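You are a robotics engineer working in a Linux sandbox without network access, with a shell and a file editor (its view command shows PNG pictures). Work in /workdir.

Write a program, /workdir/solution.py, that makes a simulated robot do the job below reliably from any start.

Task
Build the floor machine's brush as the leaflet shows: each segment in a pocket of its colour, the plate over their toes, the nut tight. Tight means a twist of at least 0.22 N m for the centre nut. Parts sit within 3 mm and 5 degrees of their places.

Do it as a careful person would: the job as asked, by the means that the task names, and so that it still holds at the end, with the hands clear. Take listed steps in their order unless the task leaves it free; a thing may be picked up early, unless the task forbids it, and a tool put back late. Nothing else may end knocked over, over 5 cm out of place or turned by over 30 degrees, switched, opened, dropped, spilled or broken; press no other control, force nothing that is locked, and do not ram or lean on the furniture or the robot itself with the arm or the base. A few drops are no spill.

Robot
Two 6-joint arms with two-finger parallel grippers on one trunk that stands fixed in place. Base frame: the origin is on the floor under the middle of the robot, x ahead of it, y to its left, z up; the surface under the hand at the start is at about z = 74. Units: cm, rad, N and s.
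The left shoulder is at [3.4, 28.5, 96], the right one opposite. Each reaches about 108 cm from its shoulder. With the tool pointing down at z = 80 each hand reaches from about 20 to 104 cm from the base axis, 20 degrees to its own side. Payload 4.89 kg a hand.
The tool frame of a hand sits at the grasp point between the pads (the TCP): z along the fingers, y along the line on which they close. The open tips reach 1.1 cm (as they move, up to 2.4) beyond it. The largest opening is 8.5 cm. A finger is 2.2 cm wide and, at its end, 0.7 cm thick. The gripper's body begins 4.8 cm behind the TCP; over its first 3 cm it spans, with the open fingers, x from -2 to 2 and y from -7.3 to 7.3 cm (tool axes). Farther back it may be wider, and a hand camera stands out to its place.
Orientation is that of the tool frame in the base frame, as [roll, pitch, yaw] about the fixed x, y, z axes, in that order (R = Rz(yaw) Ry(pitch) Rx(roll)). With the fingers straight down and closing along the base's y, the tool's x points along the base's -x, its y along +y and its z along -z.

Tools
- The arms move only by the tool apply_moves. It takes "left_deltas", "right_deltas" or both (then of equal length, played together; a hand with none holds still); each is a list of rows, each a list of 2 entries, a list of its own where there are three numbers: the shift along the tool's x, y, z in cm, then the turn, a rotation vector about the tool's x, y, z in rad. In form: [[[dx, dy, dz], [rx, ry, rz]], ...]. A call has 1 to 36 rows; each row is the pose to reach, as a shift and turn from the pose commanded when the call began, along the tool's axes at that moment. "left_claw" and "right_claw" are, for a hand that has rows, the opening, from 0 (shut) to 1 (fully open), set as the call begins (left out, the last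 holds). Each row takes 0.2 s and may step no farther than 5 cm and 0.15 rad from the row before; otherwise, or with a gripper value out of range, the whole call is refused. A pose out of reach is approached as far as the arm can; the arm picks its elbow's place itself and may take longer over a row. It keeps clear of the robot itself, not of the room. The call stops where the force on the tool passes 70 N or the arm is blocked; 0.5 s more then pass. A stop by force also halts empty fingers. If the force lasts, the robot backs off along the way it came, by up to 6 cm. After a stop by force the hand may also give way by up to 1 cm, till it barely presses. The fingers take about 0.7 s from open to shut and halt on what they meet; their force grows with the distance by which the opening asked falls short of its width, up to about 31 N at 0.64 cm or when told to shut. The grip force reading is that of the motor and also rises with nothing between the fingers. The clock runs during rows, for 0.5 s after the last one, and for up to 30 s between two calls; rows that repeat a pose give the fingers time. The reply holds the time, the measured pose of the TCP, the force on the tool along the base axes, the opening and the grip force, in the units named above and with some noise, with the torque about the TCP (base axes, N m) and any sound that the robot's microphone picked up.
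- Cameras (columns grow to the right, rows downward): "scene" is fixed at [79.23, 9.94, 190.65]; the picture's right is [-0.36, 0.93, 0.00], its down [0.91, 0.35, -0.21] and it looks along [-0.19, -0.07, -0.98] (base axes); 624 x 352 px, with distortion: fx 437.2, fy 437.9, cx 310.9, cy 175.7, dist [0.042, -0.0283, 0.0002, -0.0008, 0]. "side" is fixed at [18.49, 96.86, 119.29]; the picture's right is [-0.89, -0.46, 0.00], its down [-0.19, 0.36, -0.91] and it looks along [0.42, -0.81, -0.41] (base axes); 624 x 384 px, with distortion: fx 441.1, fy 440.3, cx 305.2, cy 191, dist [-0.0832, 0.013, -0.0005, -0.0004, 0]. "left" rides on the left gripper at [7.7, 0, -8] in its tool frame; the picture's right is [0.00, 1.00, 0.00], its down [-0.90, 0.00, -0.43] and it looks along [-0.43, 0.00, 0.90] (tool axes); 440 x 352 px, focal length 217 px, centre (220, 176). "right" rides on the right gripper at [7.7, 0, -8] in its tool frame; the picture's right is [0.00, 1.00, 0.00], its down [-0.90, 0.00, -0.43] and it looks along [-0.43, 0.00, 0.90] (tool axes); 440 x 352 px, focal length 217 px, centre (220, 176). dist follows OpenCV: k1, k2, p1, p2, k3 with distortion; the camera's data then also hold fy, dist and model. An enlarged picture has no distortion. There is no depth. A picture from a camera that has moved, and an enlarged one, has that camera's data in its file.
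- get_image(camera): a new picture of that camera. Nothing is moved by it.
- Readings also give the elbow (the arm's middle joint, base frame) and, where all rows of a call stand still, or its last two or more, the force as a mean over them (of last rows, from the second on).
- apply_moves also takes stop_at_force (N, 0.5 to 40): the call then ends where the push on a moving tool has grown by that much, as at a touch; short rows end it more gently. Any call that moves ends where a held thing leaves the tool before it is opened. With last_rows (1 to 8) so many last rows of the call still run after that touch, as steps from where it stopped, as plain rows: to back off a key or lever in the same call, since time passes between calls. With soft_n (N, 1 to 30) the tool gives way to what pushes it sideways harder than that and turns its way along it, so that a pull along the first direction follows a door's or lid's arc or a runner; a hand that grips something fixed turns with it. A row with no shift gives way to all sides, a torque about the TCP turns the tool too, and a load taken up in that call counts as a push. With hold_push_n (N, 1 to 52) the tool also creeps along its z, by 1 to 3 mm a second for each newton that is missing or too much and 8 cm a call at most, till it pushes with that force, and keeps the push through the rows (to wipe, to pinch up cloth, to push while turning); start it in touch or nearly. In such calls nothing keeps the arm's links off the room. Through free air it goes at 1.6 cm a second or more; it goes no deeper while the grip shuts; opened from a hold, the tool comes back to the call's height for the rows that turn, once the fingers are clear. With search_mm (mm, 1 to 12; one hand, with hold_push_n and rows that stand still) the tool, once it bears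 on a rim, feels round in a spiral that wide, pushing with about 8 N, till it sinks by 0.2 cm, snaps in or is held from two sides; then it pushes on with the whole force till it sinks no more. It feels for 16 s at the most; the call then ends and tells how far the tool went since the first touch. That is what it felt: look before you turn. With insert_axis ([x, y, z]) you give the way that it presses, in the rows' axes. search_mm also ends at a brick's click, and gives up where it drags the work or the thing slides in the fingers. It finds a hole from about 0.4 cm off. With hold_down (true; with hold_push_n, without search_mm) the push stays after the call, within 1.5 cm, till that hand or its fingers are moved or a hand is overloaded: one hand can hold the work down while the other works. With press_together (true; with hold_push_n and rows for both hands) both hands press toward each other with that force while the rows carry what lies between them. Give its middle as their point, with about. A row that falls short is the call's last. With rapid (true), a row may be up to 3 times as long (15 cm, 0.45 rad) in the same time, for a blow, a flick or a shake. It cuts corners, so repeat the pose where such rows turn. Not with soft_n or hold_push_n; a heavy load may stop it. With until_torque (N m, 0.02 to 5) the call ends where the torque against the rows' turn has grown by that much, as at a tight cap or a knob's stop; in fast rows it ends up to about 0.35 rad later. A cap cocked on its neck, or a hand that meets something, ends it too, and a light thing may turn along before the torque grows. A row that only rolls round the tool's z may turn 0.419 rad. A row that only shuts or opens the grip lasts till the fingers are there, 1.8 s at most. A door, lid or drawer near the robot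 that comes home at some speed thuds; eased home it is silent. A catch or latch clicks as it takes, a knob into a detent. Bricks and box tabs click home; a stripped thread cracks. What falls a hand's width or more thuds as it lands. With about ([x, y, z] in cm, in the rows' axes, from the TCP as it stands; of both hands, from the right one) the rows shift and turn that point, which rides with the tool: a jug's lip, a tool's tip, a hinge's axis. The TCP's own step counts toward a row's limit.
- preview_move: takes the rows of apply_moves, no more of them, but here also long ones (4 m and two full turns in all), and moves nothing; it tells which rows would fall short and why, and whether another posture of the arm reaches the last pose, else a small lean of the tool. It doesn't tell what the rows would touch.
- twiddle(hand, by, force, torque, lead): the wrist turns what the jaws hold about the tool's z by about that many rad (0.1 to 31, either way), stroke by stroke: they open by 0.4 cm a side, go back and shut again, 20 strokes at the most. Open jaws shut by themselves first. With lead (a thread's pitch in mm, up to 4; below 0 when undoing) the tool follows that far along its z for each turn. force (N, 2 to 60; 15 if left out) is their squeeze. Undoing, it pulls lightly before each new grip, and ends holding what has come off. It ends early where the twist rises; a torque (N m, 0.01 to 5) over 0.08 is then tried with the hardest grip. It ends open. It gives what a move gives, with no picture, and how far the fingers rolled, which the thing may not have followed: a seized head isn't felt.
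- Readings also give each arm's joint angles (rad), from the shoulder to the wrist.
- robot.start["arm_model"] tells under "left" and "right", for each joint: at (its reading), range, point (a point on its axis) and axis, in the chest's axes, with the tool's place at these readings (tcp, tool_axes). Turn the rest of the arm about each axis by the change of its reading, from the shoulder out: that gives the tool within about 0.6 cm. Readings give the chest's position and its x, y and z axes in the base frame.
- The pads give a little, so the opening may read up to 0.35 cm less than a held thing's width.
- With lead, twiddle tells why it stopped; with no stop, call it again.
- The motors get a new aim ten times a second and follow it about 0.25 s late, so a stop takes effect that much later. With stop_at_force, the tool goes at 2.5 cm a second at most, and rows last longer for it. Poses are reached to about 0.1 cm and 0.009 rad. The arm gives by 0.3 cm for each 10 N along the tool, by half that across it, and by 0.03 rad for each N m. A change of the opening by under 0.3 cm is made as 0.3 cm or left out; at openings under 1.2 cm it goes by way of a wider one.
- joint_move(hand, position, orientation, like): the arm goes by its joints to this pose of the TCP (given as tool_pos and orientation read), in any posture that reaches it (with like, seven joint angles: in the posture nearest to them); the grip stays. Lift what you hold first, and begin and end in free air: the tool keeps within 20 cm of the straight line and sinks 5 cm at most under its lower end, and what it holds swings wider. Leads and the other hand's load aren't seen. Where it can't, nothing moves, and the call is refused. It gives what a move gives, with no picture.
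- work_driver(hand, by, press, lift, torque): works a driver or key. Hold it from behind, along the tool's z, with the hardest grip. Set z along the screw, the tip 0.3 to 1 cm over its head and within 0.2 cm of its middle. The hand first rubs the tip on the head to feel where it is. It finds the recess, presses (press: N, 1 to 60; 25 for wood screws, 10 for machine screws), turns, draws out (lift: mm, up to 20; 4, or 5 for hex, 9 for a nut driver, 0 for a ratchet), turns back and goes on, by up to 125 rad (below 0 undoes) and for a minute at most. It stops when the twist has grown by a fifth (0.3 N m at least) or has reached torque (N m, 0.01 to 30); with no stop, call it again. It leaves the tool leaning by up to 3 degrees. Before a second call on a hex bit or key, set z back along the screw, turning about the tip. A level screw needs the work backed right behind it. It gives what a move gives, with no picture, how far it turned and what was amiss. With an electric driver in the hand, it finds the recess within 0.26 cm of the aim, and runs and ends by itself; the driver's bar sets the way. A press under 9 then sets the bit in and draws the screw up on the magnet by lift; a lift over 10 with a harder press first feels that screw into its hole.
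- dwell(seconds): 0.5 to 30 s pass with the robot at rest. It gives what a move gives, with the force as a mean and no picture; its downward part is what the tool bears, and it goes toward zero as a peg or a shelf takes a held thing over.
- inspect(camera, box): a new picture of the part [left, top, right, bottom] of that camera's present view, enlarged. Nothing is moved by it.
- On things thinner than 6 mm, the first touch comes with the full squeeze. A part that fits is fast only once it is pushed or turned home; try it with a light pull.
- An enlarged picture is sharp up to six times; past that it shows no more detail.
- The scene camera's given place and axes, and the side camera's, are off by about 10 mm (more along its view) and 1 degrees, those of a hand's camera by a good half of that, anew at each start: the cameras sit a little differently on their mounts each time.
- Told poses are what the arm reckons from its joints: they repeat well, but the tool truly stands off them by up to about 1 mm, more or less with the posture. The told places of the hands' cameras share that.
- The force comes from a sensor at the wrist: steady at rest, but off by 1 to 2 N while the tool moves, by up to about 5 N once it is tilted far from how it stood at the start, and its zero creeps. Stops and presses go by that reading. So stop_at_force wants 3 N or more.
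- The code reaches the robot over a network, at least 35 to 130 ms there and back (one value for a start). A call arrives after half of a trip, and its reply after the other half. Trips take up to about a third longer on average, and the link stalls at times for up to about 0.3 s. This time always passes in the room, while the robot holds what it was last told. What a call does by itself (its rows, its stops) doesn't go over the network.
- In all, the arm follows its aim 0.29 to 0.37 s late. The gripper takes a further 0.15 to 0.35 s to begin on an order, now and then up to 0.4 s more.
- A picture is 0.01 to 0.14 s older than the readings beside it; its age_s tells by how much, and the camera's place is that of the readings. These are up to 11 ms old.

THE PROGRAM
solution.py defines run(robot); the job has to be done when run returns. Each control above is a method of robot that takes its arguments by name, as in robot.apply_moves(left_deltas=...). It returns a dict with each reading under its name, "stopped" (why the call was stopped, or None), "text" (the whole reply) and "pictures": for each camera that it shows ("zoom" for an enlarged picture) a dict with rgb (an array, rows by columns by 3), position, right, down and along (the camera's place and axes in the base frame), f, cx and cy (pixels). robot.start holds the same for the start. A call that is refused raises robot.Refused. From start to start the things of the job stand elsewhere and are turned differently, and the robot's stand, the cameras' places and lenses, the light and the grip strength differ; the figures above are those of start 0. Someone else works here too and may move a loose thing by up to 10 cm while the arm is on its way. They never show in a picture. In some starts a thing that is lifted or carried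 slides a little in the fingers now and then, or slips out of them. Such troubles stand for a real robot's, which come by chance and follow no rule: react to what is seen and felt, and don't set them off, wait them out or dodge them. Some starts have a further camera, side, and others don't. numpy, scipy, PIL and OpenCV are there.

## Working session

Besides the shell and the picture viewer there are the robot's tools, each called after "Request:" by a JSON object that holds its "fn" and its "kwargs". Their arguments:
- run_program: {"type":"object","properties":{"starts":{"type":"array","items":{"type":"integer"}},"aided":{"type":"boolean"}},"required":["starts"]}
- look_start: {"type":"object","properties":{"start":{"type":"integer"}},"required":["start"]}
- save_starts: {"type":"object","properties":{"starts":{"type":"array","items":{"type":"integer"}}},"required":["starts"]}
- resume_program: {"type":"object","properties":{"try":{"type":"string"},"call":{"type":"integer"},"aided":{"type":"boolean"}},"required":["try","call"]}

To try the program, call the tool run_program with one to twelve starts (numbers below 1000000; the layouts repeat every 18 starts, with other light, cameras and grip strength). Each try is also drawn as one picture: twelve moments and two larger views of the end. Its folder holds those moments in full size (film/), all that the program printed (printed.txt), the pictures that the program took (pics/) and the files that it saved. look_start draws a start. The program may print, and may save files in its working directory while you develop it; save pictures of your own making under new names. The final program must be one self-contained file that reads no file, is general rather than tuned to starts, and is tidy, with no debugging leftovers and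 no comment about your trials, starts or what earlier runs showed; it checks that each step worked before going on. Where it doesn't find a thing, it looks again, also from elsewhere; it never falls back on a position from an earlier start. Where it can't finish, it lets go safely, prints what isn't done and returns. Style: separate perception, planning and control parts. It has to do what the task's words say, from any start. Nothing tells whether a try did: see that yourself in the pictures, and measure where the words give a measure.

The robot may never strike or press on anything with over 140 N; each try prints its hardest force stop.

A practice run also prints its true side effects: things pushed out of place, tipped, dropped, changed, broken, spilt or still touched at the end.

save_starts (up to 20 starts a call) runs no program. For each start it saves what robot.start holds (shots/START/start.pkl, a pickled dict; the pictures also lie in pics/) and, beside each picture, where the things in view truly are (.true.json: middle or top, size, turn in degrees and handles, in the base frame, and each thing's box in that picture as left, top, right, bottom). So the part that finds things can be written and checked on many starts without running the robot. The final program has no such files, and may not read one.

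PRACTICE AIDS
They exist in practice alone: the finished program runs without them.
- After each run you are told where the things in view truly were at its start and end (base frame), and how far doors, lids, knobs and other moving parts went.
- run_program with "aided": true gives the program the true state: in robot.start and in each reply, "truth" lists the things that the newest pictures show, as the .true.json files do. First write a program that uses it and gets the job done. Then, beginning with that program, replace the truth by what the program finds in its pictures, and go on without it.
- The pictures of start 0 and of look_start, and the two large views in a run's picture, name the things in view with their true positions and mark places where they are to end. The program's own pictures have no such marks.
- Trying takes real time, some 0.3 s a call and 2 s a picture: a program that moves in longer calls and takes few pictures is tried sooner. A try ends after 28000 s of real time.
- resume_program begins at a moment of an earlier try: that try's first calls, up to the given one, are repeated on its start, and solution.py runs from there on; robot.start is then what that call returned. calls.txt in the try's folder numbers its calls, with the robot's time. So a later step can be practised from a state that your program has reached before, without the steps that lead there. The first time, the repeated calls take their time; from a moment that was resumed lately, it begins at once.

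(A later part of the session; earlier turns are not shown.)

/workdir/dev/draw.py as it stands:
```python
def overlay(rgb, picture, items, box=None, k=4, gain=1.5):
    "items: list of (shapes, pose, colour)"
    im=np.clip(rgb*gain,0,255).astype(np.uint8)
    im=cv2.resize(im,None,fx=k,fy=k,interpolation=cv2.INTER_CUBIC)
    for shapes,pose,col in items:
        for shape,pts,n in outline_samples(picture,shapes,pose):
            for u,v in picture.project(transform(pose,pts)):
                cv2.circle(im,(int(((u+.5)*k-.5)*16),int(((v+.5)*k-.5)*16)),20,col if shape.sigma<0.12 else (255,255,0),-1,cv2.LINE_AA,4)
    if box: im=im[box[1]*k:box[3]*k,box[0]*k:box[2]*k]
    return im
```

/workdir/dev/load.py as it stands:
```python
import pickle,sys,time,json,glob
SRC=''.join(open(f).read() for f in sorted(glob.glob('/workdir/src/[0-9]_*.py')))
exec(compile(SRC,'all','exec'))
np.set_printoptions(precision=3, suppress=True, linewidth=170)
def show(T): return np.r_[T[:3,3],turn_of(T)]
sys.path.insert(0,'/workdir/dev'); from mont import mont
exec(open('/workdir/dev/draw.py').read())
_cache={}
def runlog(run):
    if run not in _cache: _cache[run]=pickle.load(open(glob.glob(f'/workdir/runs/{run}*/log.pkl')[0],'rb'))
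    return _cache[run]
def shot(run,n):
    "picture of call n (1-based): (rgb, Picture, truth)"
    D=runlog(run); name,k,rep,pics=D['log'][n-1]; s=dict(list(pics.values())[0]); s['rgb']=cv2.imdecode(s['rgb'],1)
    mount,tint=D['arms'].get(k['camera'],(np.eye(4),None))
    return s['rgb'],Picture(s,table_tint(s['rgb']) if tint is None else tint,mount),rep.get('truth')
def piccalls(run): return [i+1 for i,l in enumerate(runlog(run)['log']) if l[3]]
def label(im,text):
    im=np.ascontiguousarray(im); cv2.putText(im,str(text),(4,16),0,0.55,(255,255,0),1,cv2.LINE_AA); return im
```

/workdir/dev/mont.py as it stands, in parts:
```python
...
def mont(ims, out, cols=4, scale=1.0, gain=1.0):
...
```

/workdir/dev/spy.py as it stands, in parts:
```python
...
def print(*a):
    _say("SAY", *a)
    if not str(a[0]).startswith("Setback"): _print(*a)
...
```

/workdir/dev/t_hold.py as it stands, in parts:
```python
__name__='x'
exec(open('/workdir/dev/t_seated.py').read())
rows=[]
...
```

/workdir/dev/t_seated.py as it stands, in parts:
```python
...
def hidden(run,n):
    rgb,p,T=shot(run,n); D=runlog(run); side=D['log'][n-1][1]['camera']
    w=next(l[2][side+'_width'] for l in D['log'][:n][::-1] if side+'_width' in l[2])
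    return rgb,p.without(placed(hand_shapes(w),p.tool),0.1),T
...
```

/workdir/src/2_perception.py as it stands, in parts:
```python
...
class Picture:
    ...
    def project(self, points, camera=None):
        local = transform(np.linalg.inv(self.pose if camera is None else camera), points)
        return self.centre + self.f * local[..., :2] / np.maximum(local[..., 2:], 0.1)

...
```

```bash
cd /workdir && for s in 1 13; do echo "=== $s"; grep -v _claw runs/014_start$s/trace.txt | grep -v apply_moves | awk '/PICK nut/{f=1} f' | cut -c1-150 | head -60; done; for s in 2 14 16 17 7; do echo "=== $s";  grep -v _claw runs/014_start$s/trace.txt | grep -v apply_moves | awk '/PICK plate/{f=1} f' | grep -E "held|DEVDROP|LOCATED|home|SAY" | cut -c1-150 | head -14; done
```

```text
=== 1
[261 586s] PICK nut (66.86,-31.24,74.80,y0,t0) right pocket None  w 3.7 lean 0 0 up 2.5
[264 592s] seen [('nut', '(66.98,-31.36,74.00,0.0)', 1.87, ([67.0, -31.3, 74.8], 94.0, 0))]
[269 602s] held [-2  2] 1.0 (66.99,-31.35,82.04,0.3) ([67.1, -31.3, 82.9], 94.0, 1)
[273 614s] disc True (62.21,-3.67,75.40,0.2) ([62.3, -3.6, 76.5], 0.0, 0)
[274 616s] DEVDROP nut 3 7
[278 622s] SAY Setback with a nut part: it slipped out of the fingers
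[278 622s] SCAN nut [62. -4.] True
[282 630s] disc True (62.20,-3.70,75.40,0.1) ([62.3, -3.6, 76.5], 0.0, 0)
[282 630s] SURVEY nut [78.5  5.8 76. ]
[289 645s] LOCATED None
[289 645s] SURVEY nut [82.5 57.8 76. ]
[297 668s] LOCATED None
[297 668s] SCAN nut [54. 18.] False
[300 675s] disc True (62.24,-3.83,75.40,0.5) ([62.3, -3.6, 76.5], 0.0, 0)
[300 675s] SURVEY nut [67.8  6.  76. ]
[307 691s] LOCATED None
[307 691s] SURVEY nut [ 75.5 -10.5  76. ]
[314 710s] LOCATED None
[314 710s] SCAN nut [57. 41.] False
[316 716s] disc False (62.24,-3.83,75.40,0.5) ([62.3, -3.6, 76.5], 0.0, 0)
[316 716s] SURVEY nut [72.2 57.8 76. ]
[323 731s] LOCATED None
[323 731s] SURVEY nut [62.8  8.8 76. ]
[331 753s] LOCATED None
[331 753s] SCAN nut [80. 41.] False
[333 758s] disc False (62.24,-3.83,75.40,0.5) ([62.3, -3.6, 76.5], 0.0, 0)
[333 758s] SURVEY nut [99.8 34.  76. ]
[340 774s] LOCATED None
[340 774s] SURVEY nut [111.8  21.2  76. ]
[346 788s] LOCATED None
[346 788s] SCAN nut [80. 21.] False
[348 793s] disc False (62.24,-3.83,75.40,0.5) ([62.3, -3.6, 76.5], 0.0, 0)
[348 793s] SURVEY nut [95.2 10.2 76. ]
[355 808s] LOCATED None
[355 808s] SURVEY nut [60.8 -4.2 76. ]
[362 828s] LOCATED None
[362 828s] SCAN nut [ 54. -26.] False
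[365 836s] disc True (62.19,-3.55,75.40,0.3) ([62.3, -3.6, 76.5], 0.0, 0)
[365 836s] SURVEY nut [ 74.5 -28.5  76. ]
[372 852s] LOCATED None
[372 852s] SURVEY nut [63.  -1.5 76. ]
[379 870s] LOCATED None
[379 870s] SCAN nut [ 57. -49.] False
[382 877s] disc False (62.19,-3.55,75.40,0.3) ([62.3, -3.6, 76.5], 0.0, 0)
[382 877s] SURVEY nut [ 71.2 -57.8  76. ]
[389 893s] LOCATED None
[389 893s] SURVEY nut [ 77.2 -54.   76. ]
[396 912s] LOCATED None
[396 912s] SCAN nut [ 80. -49.] False
[398 917s] disc False (62.19,-3.55,75.40,0.3) ([62.3, -3.6, 76.5], 0.0, 0)
[398 917s] SURVEY nut [105.2 -20.   76. ]
[404 926s] LOCATED None
[404 926s] SURVEY nut [ 98.2 -57.2  76. ]
[411 942s] LOCATED None
[411 942s] SCAN nut [ 80. -29.] False
[413 947s] disc False (62.19,-3.55,75.40,0.3) ([62.3, -3.6, 76.5], 0.0, 0)
[413 947s] SURVEY nut [ 63. -12.  76.]
[420 964s] LOCATED None
[420 964s] SURVEY nut [70.2 -6.5 76. ]
[427 983s] LOCATED None
=== 13
[349 778s] PICK nut (88.11,-24.76,74.78,y0,t0) right pocket None  w 3.7 lean 0 0 up 3.4
[351 782s] seen [('nut', '(88.24,-24.74,73.98,0.0)', 1.98, ([88.2, -24.7, 74.8], 50.0, 0))]
[356 792s] held [-4 -9] 1.0 (88.16,-24.78,81.96,0.0) ([88.2, -24.7, 82.8], 50.0, 0)
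[358 795s] disc True (63.36,-1.54,75.38,1.9) ([63.4, -1.4, 76.5], -178.0, 0)
[359 796s] DEVDROP nut 4 7
[363 803s] SAY Setback with a nut part: it slipped out of the fingers
[363 803s] SCAN nut [63. -1.] True
[366 807s] disc True (63.32,-1.56,75.38,2.1) ([63.4, -1.4, 76.5], -178.0, 0)
[366 807s] SURVEY nut [79.5  9.2 76. ]
[373 823s] LOCATED None
[373 823s] SURVEY nut [86.  62.5 76. ]
[381 846s] LOCATED None
[381 846s] SCAN nut [55. 20.] False
[384 853s] disc True (63.27,-1.69,75.38,2.3) ([63.4, -1.4, 76.5], -178.0, 0)
[384 853s] SURVEY nut [74.5 26.  76. ]
[391 870s] LOCATED None
[391 870s] SURVEY nut [84.8 37.2 76. ]
[398 889s] LOCATED None
[398 889s] SCAN nut [58. 43.] False
[400 894s] disc False (63.27,-1.69,75.38,2.3) ([63.4, -1.4, 76.5], -178.0, 0)
[400 894s] SURVEY nut [71. 55. 76.]
[407 910s] LOCATED None
[407 910s] SURVEY nut [64.2 12.8 76. ]
[415 932s] LOCATED None
[415 932s] SCAN nut [81. 43.] False
[417 937s] disc False (63.27,-1.69,75.38,2.3) ([63.4, -1.4, 76.5], -178.0, 0)
[417 937s] SURVEY nut [99.  56.2 76. ]
[424 952s] LOCATED None
[424 952s] SURVEY nut [87.2 64.8 76. ]
[431 972s] LOCATED None
[431 972s] SCAN nut [81. 23.] False
[434 979s] disc False (63.27,-1.69,75.38,2.3) ([63.4, -1.4, 76.5], -178.0, 0)
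[434 979s] SURVEY nut [109.5  43.   76. ]
[441 996s] LOCATED None
[441 996s] SURVEY nut [100.8  30.8  76. ]
[448 1015s] LOCATED None
[448 1015s] SCAN nut [ 55. -24.] False
[451 1023s] disc True (63.39,-1.42,75.38,2.1) ([63.4, -1.4, 76.5], -178.0, 0)
[451 1023s] SURVEY nut [ 73.5 -19.   76. ]
[458 1040s] LOCATED None
[458 1040s] SURVEY nut [64.   0.8 76. ]
[465 1059s] LOCATED None
[465 1059s] SCAN nut [ 58. -46.] False
[468 1067s] disc False (63.39,-1.42,75.38,2.1) ([63.4, -1.4, 76.5], -178.0, 0)
[468 1067s] SURVEY nut [ 75.5 -55.   76. ]
[475 1083s] LOCATED None
[475 1083s] SURVEY nut [ 65.  -15.2  76. ]
[482 1102s] LOCATED None
[482 1102s] SCAN nut [ 81. -46.] False
[484 1108s] disc False (63.39,-1.42,75.38,2.1) ([63.4, -1.4, 76.5], -178.0, 0)
[484 1108s] SURVEY nut [ 97.5 -52.2  76. ]
[491 1123s] LOCATED None
[491 1123s] SURVEY nut [103.2 -47.5  76. ]
[498 1140s] LOCATED None
[498 1140s] SCAN nut [ 81. -26.] False
[500 1144s] disc True (63.42,-1.51,75.38,2.4) ([63.4, -1.4, 76.5], -178.0, 0)
[500 1144s] SURVEY nut [ 66.5 -10.   76. ]
[507 1161s] LOCATED None
[507 1161s] SURVEY nut [102.5 -22.2  76. ]
[514 1181s] LOCATED None
=== 2
[207 457s] held [-4 -1] 0.86 (70.23,22.81,81.94,0.1) ([70.2, 22.8, 82.7], 159.0, 0)
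[210 461s] DEVDROP plate 1 7
[213 466s] SAY Setback with a plate part: it slipped out of the fingers
[224 494s] LOCATED ('plate', '(102.10,-67.89,77.99,y107,t47)', 0.69, ([77.4, 0.7, 77.0], 163.0, 0))
[233 517s] SAY Setback with a plate part: the fingers missed it
[243 535s] LOCATED None
[250 556s] LOCATED ('plate', '(112.41,-61.53,81.28,y-34,t74)', 0.67, ([77.4, 0.7, 77.0], 163.0, 0))
[261 586s] SAY Setback with a plate part: the fingers missed it
[272 610s] LOCATED ('plate', '(113.47,-60.36,78.80,y-94,t86)', 0.64, ([77.4, 0.7, 77.0], 163.0, 0))
[274 616s] SAY Stopped: no plate part was found that the hands can take
[275 620s] SAY Not done: the plate is not on; the nut is not tight
=== 14
[217 485s] held [0 3] 0.77 (83.45,26.14,81.99,0.2) ([83.4, 26.0, 82.7], -90.0, 0)
[221 492s] DEVDROP plate 15 28
[225 501s] SAY Setback with a plate part: it slipped out of the fingers
[234 518s] LOCATED ('plate', '(107.69,31.59,78.98,y-96,t91)', 0.63, ([61.7, 3.9, 77.0], -91.0, 0))
[236 523s] SAY Stopped: no plate part was found that the hands can take
[237 527s] SAY Not done: the plate is not on; the nut is not tight
=== 16
[176 370s] held [-3  0] 1.0 (90.27,28.76,81.96,-0.2) ([90.2, 28.8, 82.7], -104.0, 0)
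[179 375s] DEVDROP plate 3 7
[183 382s] SAY Setback with a plate part: it slipped out of the fingers
[194 409s] LOCATED ('plate', '(72.48,-67.99,78.06,y-176,t46)', 0.69, ([61.6, -12.3, 77.0], -89.0, 0))
[203 431s] SAY Setback with a plate part: the fingers missed it
[213 450s] LOCATED ('plate', '(110.35,-54.90,79.32,y91,t118)', 0.63, ([61.6, -12.3, 77.0], -89.0, 0))
[215 456s] SAY Stopped: no plate part was found that the hands can take
[216 459s] SAY Not done: the plate is not on; the nut is not tight
=== 17
[178 407s] held [3 5] 0.86 (82.59,23.35,81.97,0.2) ([82.5, 23.4, 82.7], -86.0, 0)
[181 412s] DEVDROP plate 2 7
[184 418s] SAY Setback with a plate part: it slipped out of the fingers
[195 445s] LOCATED ('plate', '(74.85,-68.46,77.83,y2,t41)', 0.71, ([58.4, -2.7, 77.0], -81.0, 0))
[205 473s] SAY Setback with a plate part: the fingers missed it
[215 494s] LOCATED ('plate', '(89.27,-68.69,77.50,y-102,t38)', 0.65, ([58.4, -2.7, 77.0], -81.0, 0))
[225 522s] SAY Setback with a plate part: the fingers missed it
[235 544s] LOCATED ('plate', '(108.34,-62.06,78.73,y92,t87)', 0.65, ([58.4, -2.7, 77.0], -81.0, 0))
[237 550s] SAY Stopped: no plate part was found that the hands can take
[238 554s] SAY Not done: the plate is not on; the nut is not tight
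=== 7
[171 374s] DEVDROP plate 1 6
[174 380s] SAY Setback with a plate part: it slipped out of the fingers
[185 403s] LOCATED ('plate', '(92.81,21.54,74.80,y-84,t1)', 1.26, ([92.9, 21.6, 74.8], -132.0, 0))
[194 421s] held [-4 -3] 0.18 (92.76,21.53,81.92,-83.9) ([92.9, 21.6, 82.7], -132.0, 0)
[194 421s] SAY Setback with a plate part: it has slid in the fingers
[208 452s] held [-5 -3] 0.23 (92.02,20.99,81.97,-84.0) ([92.1, 21.0, 82.8], -131.0, 1)
[208 452s] SAY Setback with a plate part: it has slid in the fingers
[210 460s] DEVDROP plate 9 16
[214 468s] SAY Setback with a plate part: it slipped out of the fingers
[224 489s] LOCATED ('plate', '(92.07,21.04,74.78,y-153,t1)', 1.26, ([92.1, 21.1, 74.8], -131.0, 0))
[233 508s] held [2 0] 0.77 (92.10,21.07,81.97,-152.8) ([92.1, 21.1, 82.8], -131.0, 0)
[237 514s] DEVDROP plate 15 28
[241 524s] SAY Setback with a plate part: it slipped out of the fingers
[252 550s] LOCATED ('plate', '(97.38,-72.57,78.22,y128,t55)', 0.67, ([75.5, -8.9, 77.0], -130.0, 0))
```

```bash
cd /workdir && cat > /tmp/a.py <<'EOF'
exec(open('/workdir/dev/load.py').read())
sel=[('014_start13',271),('014_start13',179),('014_start7',194),('014_start7',208),('014_start7',233),('014_start14',217),('014_start0',177),('014_start2',207),('014_start1',269)]
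ims=[]
for r,n in sel:
    rgb,p,t=shot(r+'/../'+r if False else r,n) if r!='014_start1' else shot('014_start1/../014_start1',n)
    ims.append(label(np.clip(rgb*1.3,0,255).astype(np.uint8),f'{r} {n}'))
    print(r,n,rgb.shape)
mont(ims,'/workdir/view/m.png',cols=3)
EOF
sed -i "s#glob.glob(f'/workdir/runs/{run}\*/log.pkl')\[0\]#sorted(glob.glob(f'/workdir/runs/{run}*/log.pkl'),key=len)[0]#" dev/load.py; sed -i "s#if r!='014_start1' else shot('014_start1/../014_start1',n)##" /tmp/a.py; python /tmp/a.py
```

```text
014_start13 271 (352, 440, 3)
014_start13 179 (352, 440, 3)
014_start7 194 (352, 440, 3)
014_start7 208 (352, 440, 3)
014_start7 233 (352, 440, 3)
014_start14 217 (352, 440, 3)
014_start0 177 (352, 440, 3)
014_start2 207 (352, 440, 3)
014_start1 269 (352, 440, 3)
```

View /workdir/view/m.png

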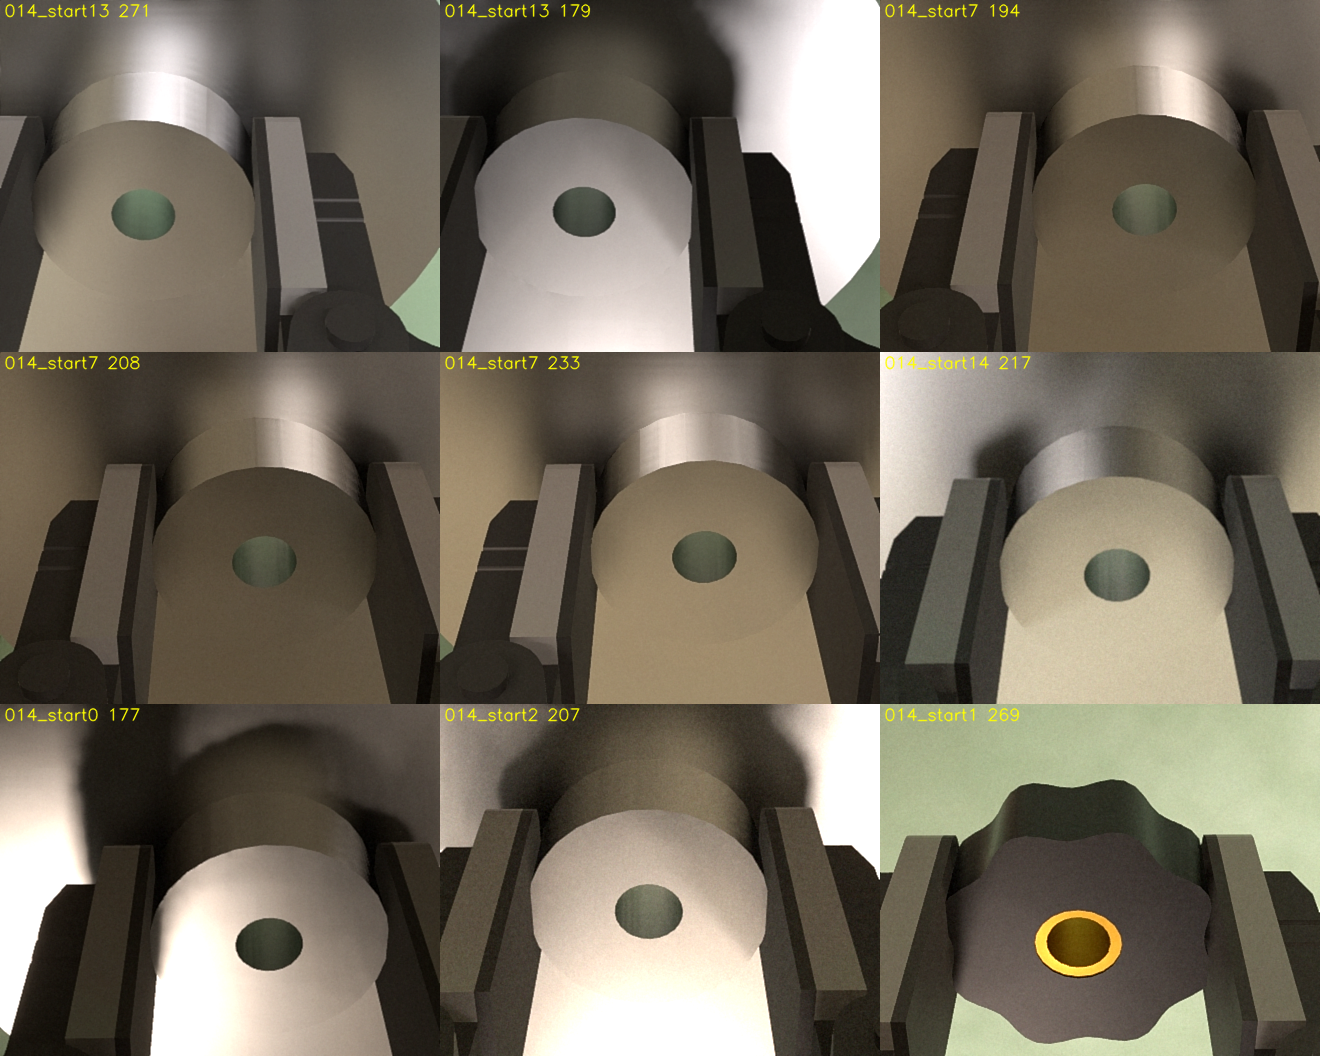

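```bash
cd /workdir && cat > /tmp/a.py <<'EOF'
exec(open('/workdir/dev/load.py').read())
sel=[('014_start1',282),('014_start1',358),('014_start1',360),('014_start1',362),('014_start13',366),('014_start13',451),('014_start13',454),('014_start0',188),('014_start14',228)]
ims=[]
for r,n in sel:
    pc=piccalls(r); n=min(pc,key=lambda m:abs(m-n))
    rgb,p,t=shot(r,n)
    ims.append(label(np.clip(rgb*1.1,0,255).astype(np.uint8),f'{r} {n}'))
    print(r,n,[(x['name'],x['centre'],x['tilt']) for x in t if 'nut' in x['name'] or 'plate' in x['name']])
mont(ims,'/workdir/view/m.png',cols=3)
EOF
python /tmp/a.py
```

```text
014_start1 282 [('clamp plate', [62.4, -3.7, 77.0], 0), ('centre nut', [62.3, -3.6, 79.3], 0)]
014_start1 357 [('clamp plate', [62.4, -3.7, 77.0], 0), ('centre nut', [62.3, -3.6, 79.3], 0)]
014_start1 359 [('clamp plate', [62.4, -3.7, 77.0], 0), ('centre nut', [62.3, -3.6, 79.3], 0)]
014_start1 362 [('clamp plate', [62.4, -3.7, 77.0], 0), ('centre nut', [62.3, -3.6, 79.3], 0)]
014_start13 366 [('clamp plate', [63.4, -1.5, 77.0], 0), ('centre nut', [63.4, -1.4, 79.3], 0)]
014_start13 451 [('clamp plate', [63.4, -1.5, 77.0], 0), ('centre nut', [63.4, -1.4, 79.3], 0)]
014_start13 453 [('clamp plate', [63.4, -1.5, 77.0], 0), ('centre nut', [63.4, -1.4, 79.3], 0)]
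014_start0 188 [('clamp plate', [54.9, 7.7, 77.0], 0), ('centre nut', [66.2, -16.7, 74.8], 0)]
014_start14 228 [('clamp plate', [61.7, 3.9, 77.0], 0), ('centre nut', [82.3, -39.8, 74.8], 0)]
```

View /workdir/view/m.png

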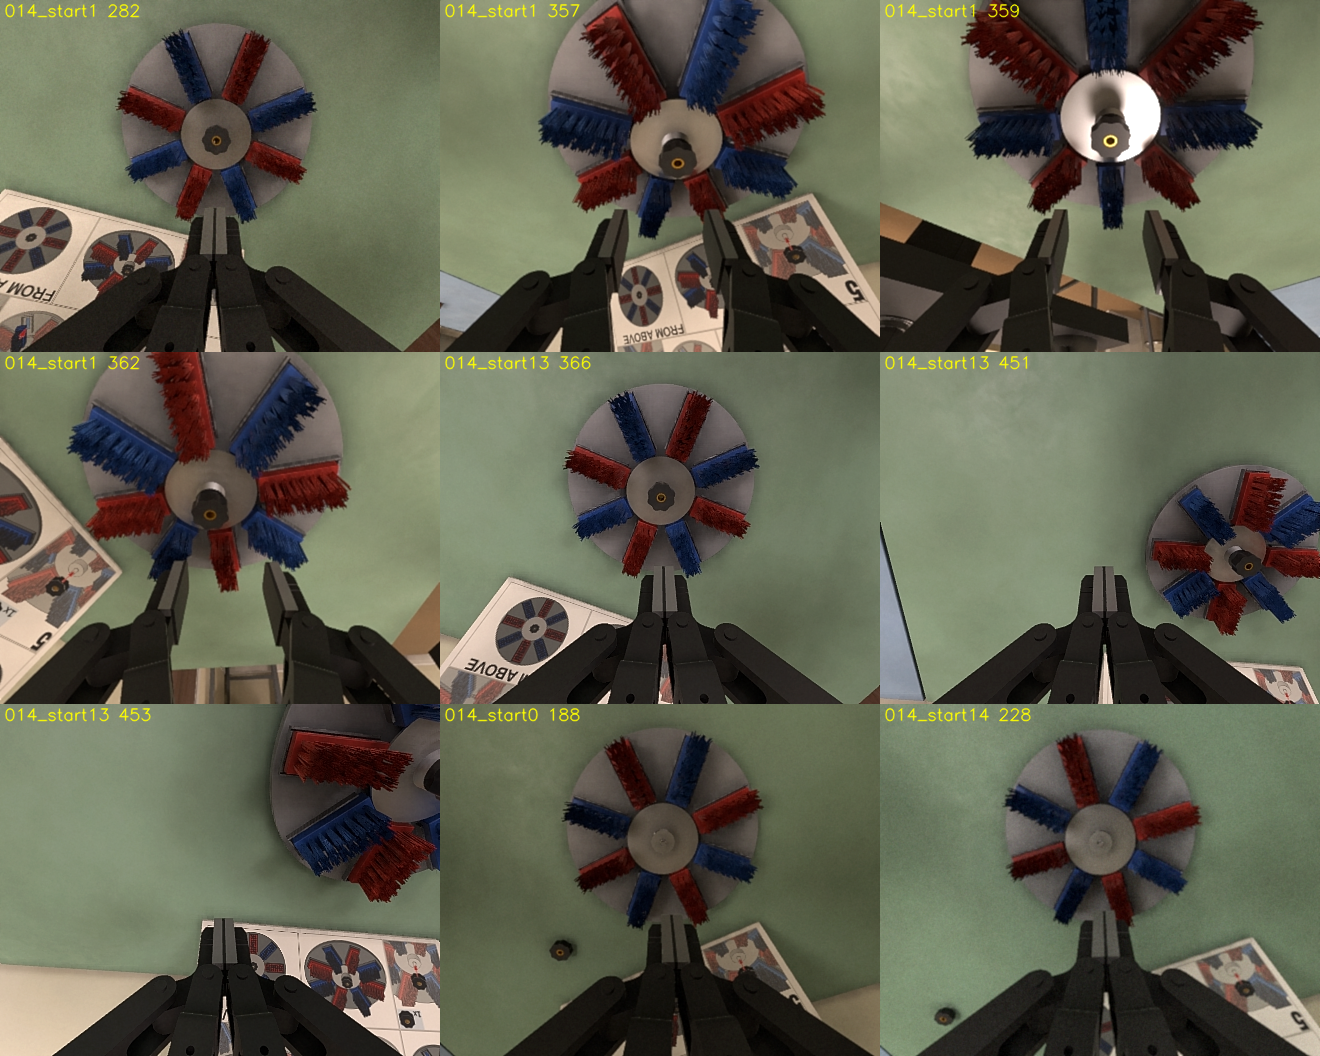

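```bash
cd /workdir && tail -12 runs/014_start13/trace.txt | cut -c1-200; cat > /tmp/a.py <<'EOF'
exec(open('/workdir/dev/load.py').read())
r='014_start13'; last=None
for n in piccalls(r):
    t=runlog(r)['log'][n-1][2].get('truth') or []
    x=[(x['centre'],x['tilt']) for x in t if 'nut' in x['name']]
    if x and x!=last: print(n,x); last=x
EOF
python /tmp/a.py; ls runs/014_start13; cat runs/014_start13/printed.txt | tail -5
```

```text
[558 1300s]    apply_moves {'stop_at_force': 4} [56.18, -22.97, 77.32] w 3.8 stopped in row 10 (right hand): force 
[560 1304s] SCAN nut [ 56. -24.] True
[563 1310s] disc True (63.42,-1.47,75.38,1.9) ([63.5, -1.5, 76.5], -178.0, 0)
[563 1310s] seen [('nut', '(56.10,-23.87,73.98,0.0)', 1.66, ([56.1, -23.8, 74.8], 34.0, 0))]
[563 1310s] SURVEY nut [ 56.1 -23.9  74.8]
[570 1326s] LOCATED None
[570 1326s] SURVEY nut [ 70.2 -11.8  76. ]
[577 1345s] LOCATED None
[577 1345s] SURVEY nut [ 60.2 -10.   76. ]
[584 1365s] LOCATED ('nut', '(60.57,-9.05,74.94,y123,t171)', 0.66, ([56.1, -23.8, 74.8], 34.0, 0))
[584 1365s] SAY Stopped: no nut part was found that the hands can take
[585 1372s] SAY Not done: the nut is not tight
2 [([88.2, -24.7, 74.8], 0)]
356 [([88.2, -24.7, 82.8], 0)]
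358 [([63.4, -1.4, 82.8], 1)]
366 [([63.4, -1.4, 79.3], 0)]
563 [([56.1, -23.8, 74.8], 0)]
calls.txt
film
film.png
log.pkl
pics
printed.txt
solution.py
trace.txt
Stopped: no nut part was found that the hands can take
Not done: the nut is not tight
calls 585 robot 1372s real 469s
```

```bash
cd /workdir && cat dev/t_seated.py | head -40; cat dev/draw.py; cat dev/t_fallen.py | head -40
```

```text
exec(open('/workdir/dev/load.py').read())
import re
def world_at(run,n):
    D=runlog(run); k=min([m for m in D['snap'] if m>=n],default=max(D['snap'])); v=pickle.loads(D['snap'][k]); v['loose']=[Part(**p) for p in v['loose']]; return World(**v)
def hidden(run,n):
    rgb,p,T=shot(run,n); D=runlog(run); side=D['log'][n-1][1]['camera']
    w=next(l[2][side+'_width'] for l in D['log'][:n][::-1] if side+'_width' in l[2])
    return rgb,p.without(placed(hand_shapes(w),p.tool),0.1),T
if __name__=='__main__':
  for run in sys.argv[1:]:
    for line in open(glob.glob(f'/workdir/runs/{run}*/trace.txt')[0]):
        if 'checked' in line:
            n=int(line[1:].split()[0]); w=world_at(run,n); rgb,p,T=hidden(run,n); out=[]; toes=[]
            for k in sorted(w.filled):
                part=w.seated(k); known=placed(disc_shapes(w.filled-{k}),w.disc)
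                known=[s for s in known if s.name!=f'mark {k}']
                out.append(Evidence(p,part.kind,known).rate(part))
            ex=[(Evidence(p,c,w.shapes()).pro*p.cover(placed(disc_shapes()[:1],w.disc),2)).sum()/p.pixels_per_cm(w.disc[:3,3]+3*UP)**2 for c in COLOURS]
            fit=fit_outline([p],disc_shapes(w.filled),w.disc,(1,1,0,0,0,0.1),0.7)
            print(run,n,np.round(out,2),np.round(ex,1),np.round([fit.support(f'toe {k}') for k in sorted(w.filled)],1))
def overlay(rgb, picture, items, box=None, k=4, gain=1.5):
    "items: list of (shapes, pose, colour)"
    im=np.clip(rgb*gain,0,255).astype(np.uint8)
    im=cv2.resize(im,None,fx=k,fy=k,interpolation=cv2.INTER_CUBIC)
    for shapes,pose,col in items:
        for shape,pts,n in outline_samples(picture,shapes,pose):
            for u,v in picture.project(transform(pose,pts)):
                cv2.circle(im,(int(((u+.5)*k-.5)*16),int(((v+.5)*k-.5)*16)),20,col if shape.sigma<0.12 else (255,255,0),-1,cv2.LINE_AA,4)
    if box: im=im[box[1]*k:box[3]*k,box[0]*k:box[2]*k]
    return im
exec(open('/workdir/dev/load.py').read())
import re
def truth_world(run,n,skip):
    "known shapes from the truth (all standing things), disc from the trace"
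    lines=open(f'runs/{run}/trace.txt').read().split('\n')
    d=[l for l in lines if ('disc True' in l or 'calib' in l) and int(l[1:].split()[0])<=n][-1]
    x,y,z,a=map(float,re.search(r'\(([^)]*)\)',d).group(1).split(',')); disc=level_pose(x,y,z,math.radians(a))
    w=[l for l in lines if ' world ' in l][0]
    x,y,z,a=map(float,re.search(r'\(([^)]*)\)',w).group(1).split(',')); leaf=level_pose(x,y,z,math.radians(a))
    return disc,leaf
run,kind=sys.argv[1:3]; filled=set(map(int,sys.argv[3].split(','))); calls=list(map(int,sys.argv[4:]))
disc,leaf=truth_world(run,calls[0],None); D=runlog(run)['log']
known=placed(disc_shapes(filled),disc)
if run=='011_start10': known+=Part('red',level_pose(69.15,44.6,74,math.radians(93))).shapes
evs=[];rgbs=[]
for n in calls:
    rgb,p,truth=shot(run,n); side=D[n-1][1]['camera']; w=[l[2][side+'_width'] for l in D[:n] if side+'_width' in l[2]][-1]
    p=p.without(placed(hand_shapes(w),p.tool),0.1).without(placed([LEAFLET_BOARD],leaf))
    evs.append(Evidence(p,kind,known)); rgbs.append(rgb); print(n,np.round(evs[-1].spots(74,disc),1).tolist())
print([(t['centre'],t['yaw'],t['tilt']) for t in truth if t['tilt']>20 and 'segment' in t['name']])
around=min((s for e in evs for s in e.spots(74,disc)),key=lambda s:np.linalg.norm(s-[t['centre'] for t in truth if t['tilt']>20 and 'segment' in t['name']][0]))
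t0=time.time(); G=sift_poses(evs,kind,around,74); t1=time.time()
P=sorted((fit_tumbled(evs,kind,g) for g in G),key=lambda q:-q.rating); print(t1-t0,time.time()-t1)
for q in P[:7]: print(round(q.rating,2),transform(q.pose,[0,0,2.55]).round(2),round(math.degrees(yaw_of(q.pose)),1),round(math.degrees(math.acos(q.pose[2,2])),1))
mont([overlay(rgb,e.picture,[(shapes_of(kind),P[0].pose,(0,255,255))],k=1,gain=1.3) for rgb,e in zip(rgbs,evs)],'view/m.png',cols=4)
```

```bash
cd /workdir && cat > /tmp/a.py <<'EOF'
__name__='x'; exec(open('/workdir/dev/t_seated.py').read())
ims=[]
for r,ns,c in (('014_start13',(566,568,570),(56.1,-23.8,74.8)),('014_start1',(357,359,362),(62.3,-3.6,79.3))):
    pc=piccalls(r)
    for n in ns:
        n=min(pc,key=lambda m:abs(m-n)); rgb,p,t=hidden(r,n); u,v=p.project(np.array(c)).astype(int)
        cut=lambda im: cv2.resize(np.pad(im,((60,60),(60,60),(0,0)))[v+10:v+110,u+10:u+110],None,fx=2.2,fy=2.2,interpolation=cv2.INTER_NEAREST)
        g=lambda m: np.repeat((m*255).astype(np.uint8)[...,None],3,2)
        ims+=[label(cut(np.clip(rgb*1.3,0,255).astype(np.uint8)),n),cut(g(p.maps['black'])),cut(g(p.maps['brass']))]
mont(ims,'/workdir/view/m.png',cols=6)
EOF
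python /tmp/a.py
```

```text
(no output)
```

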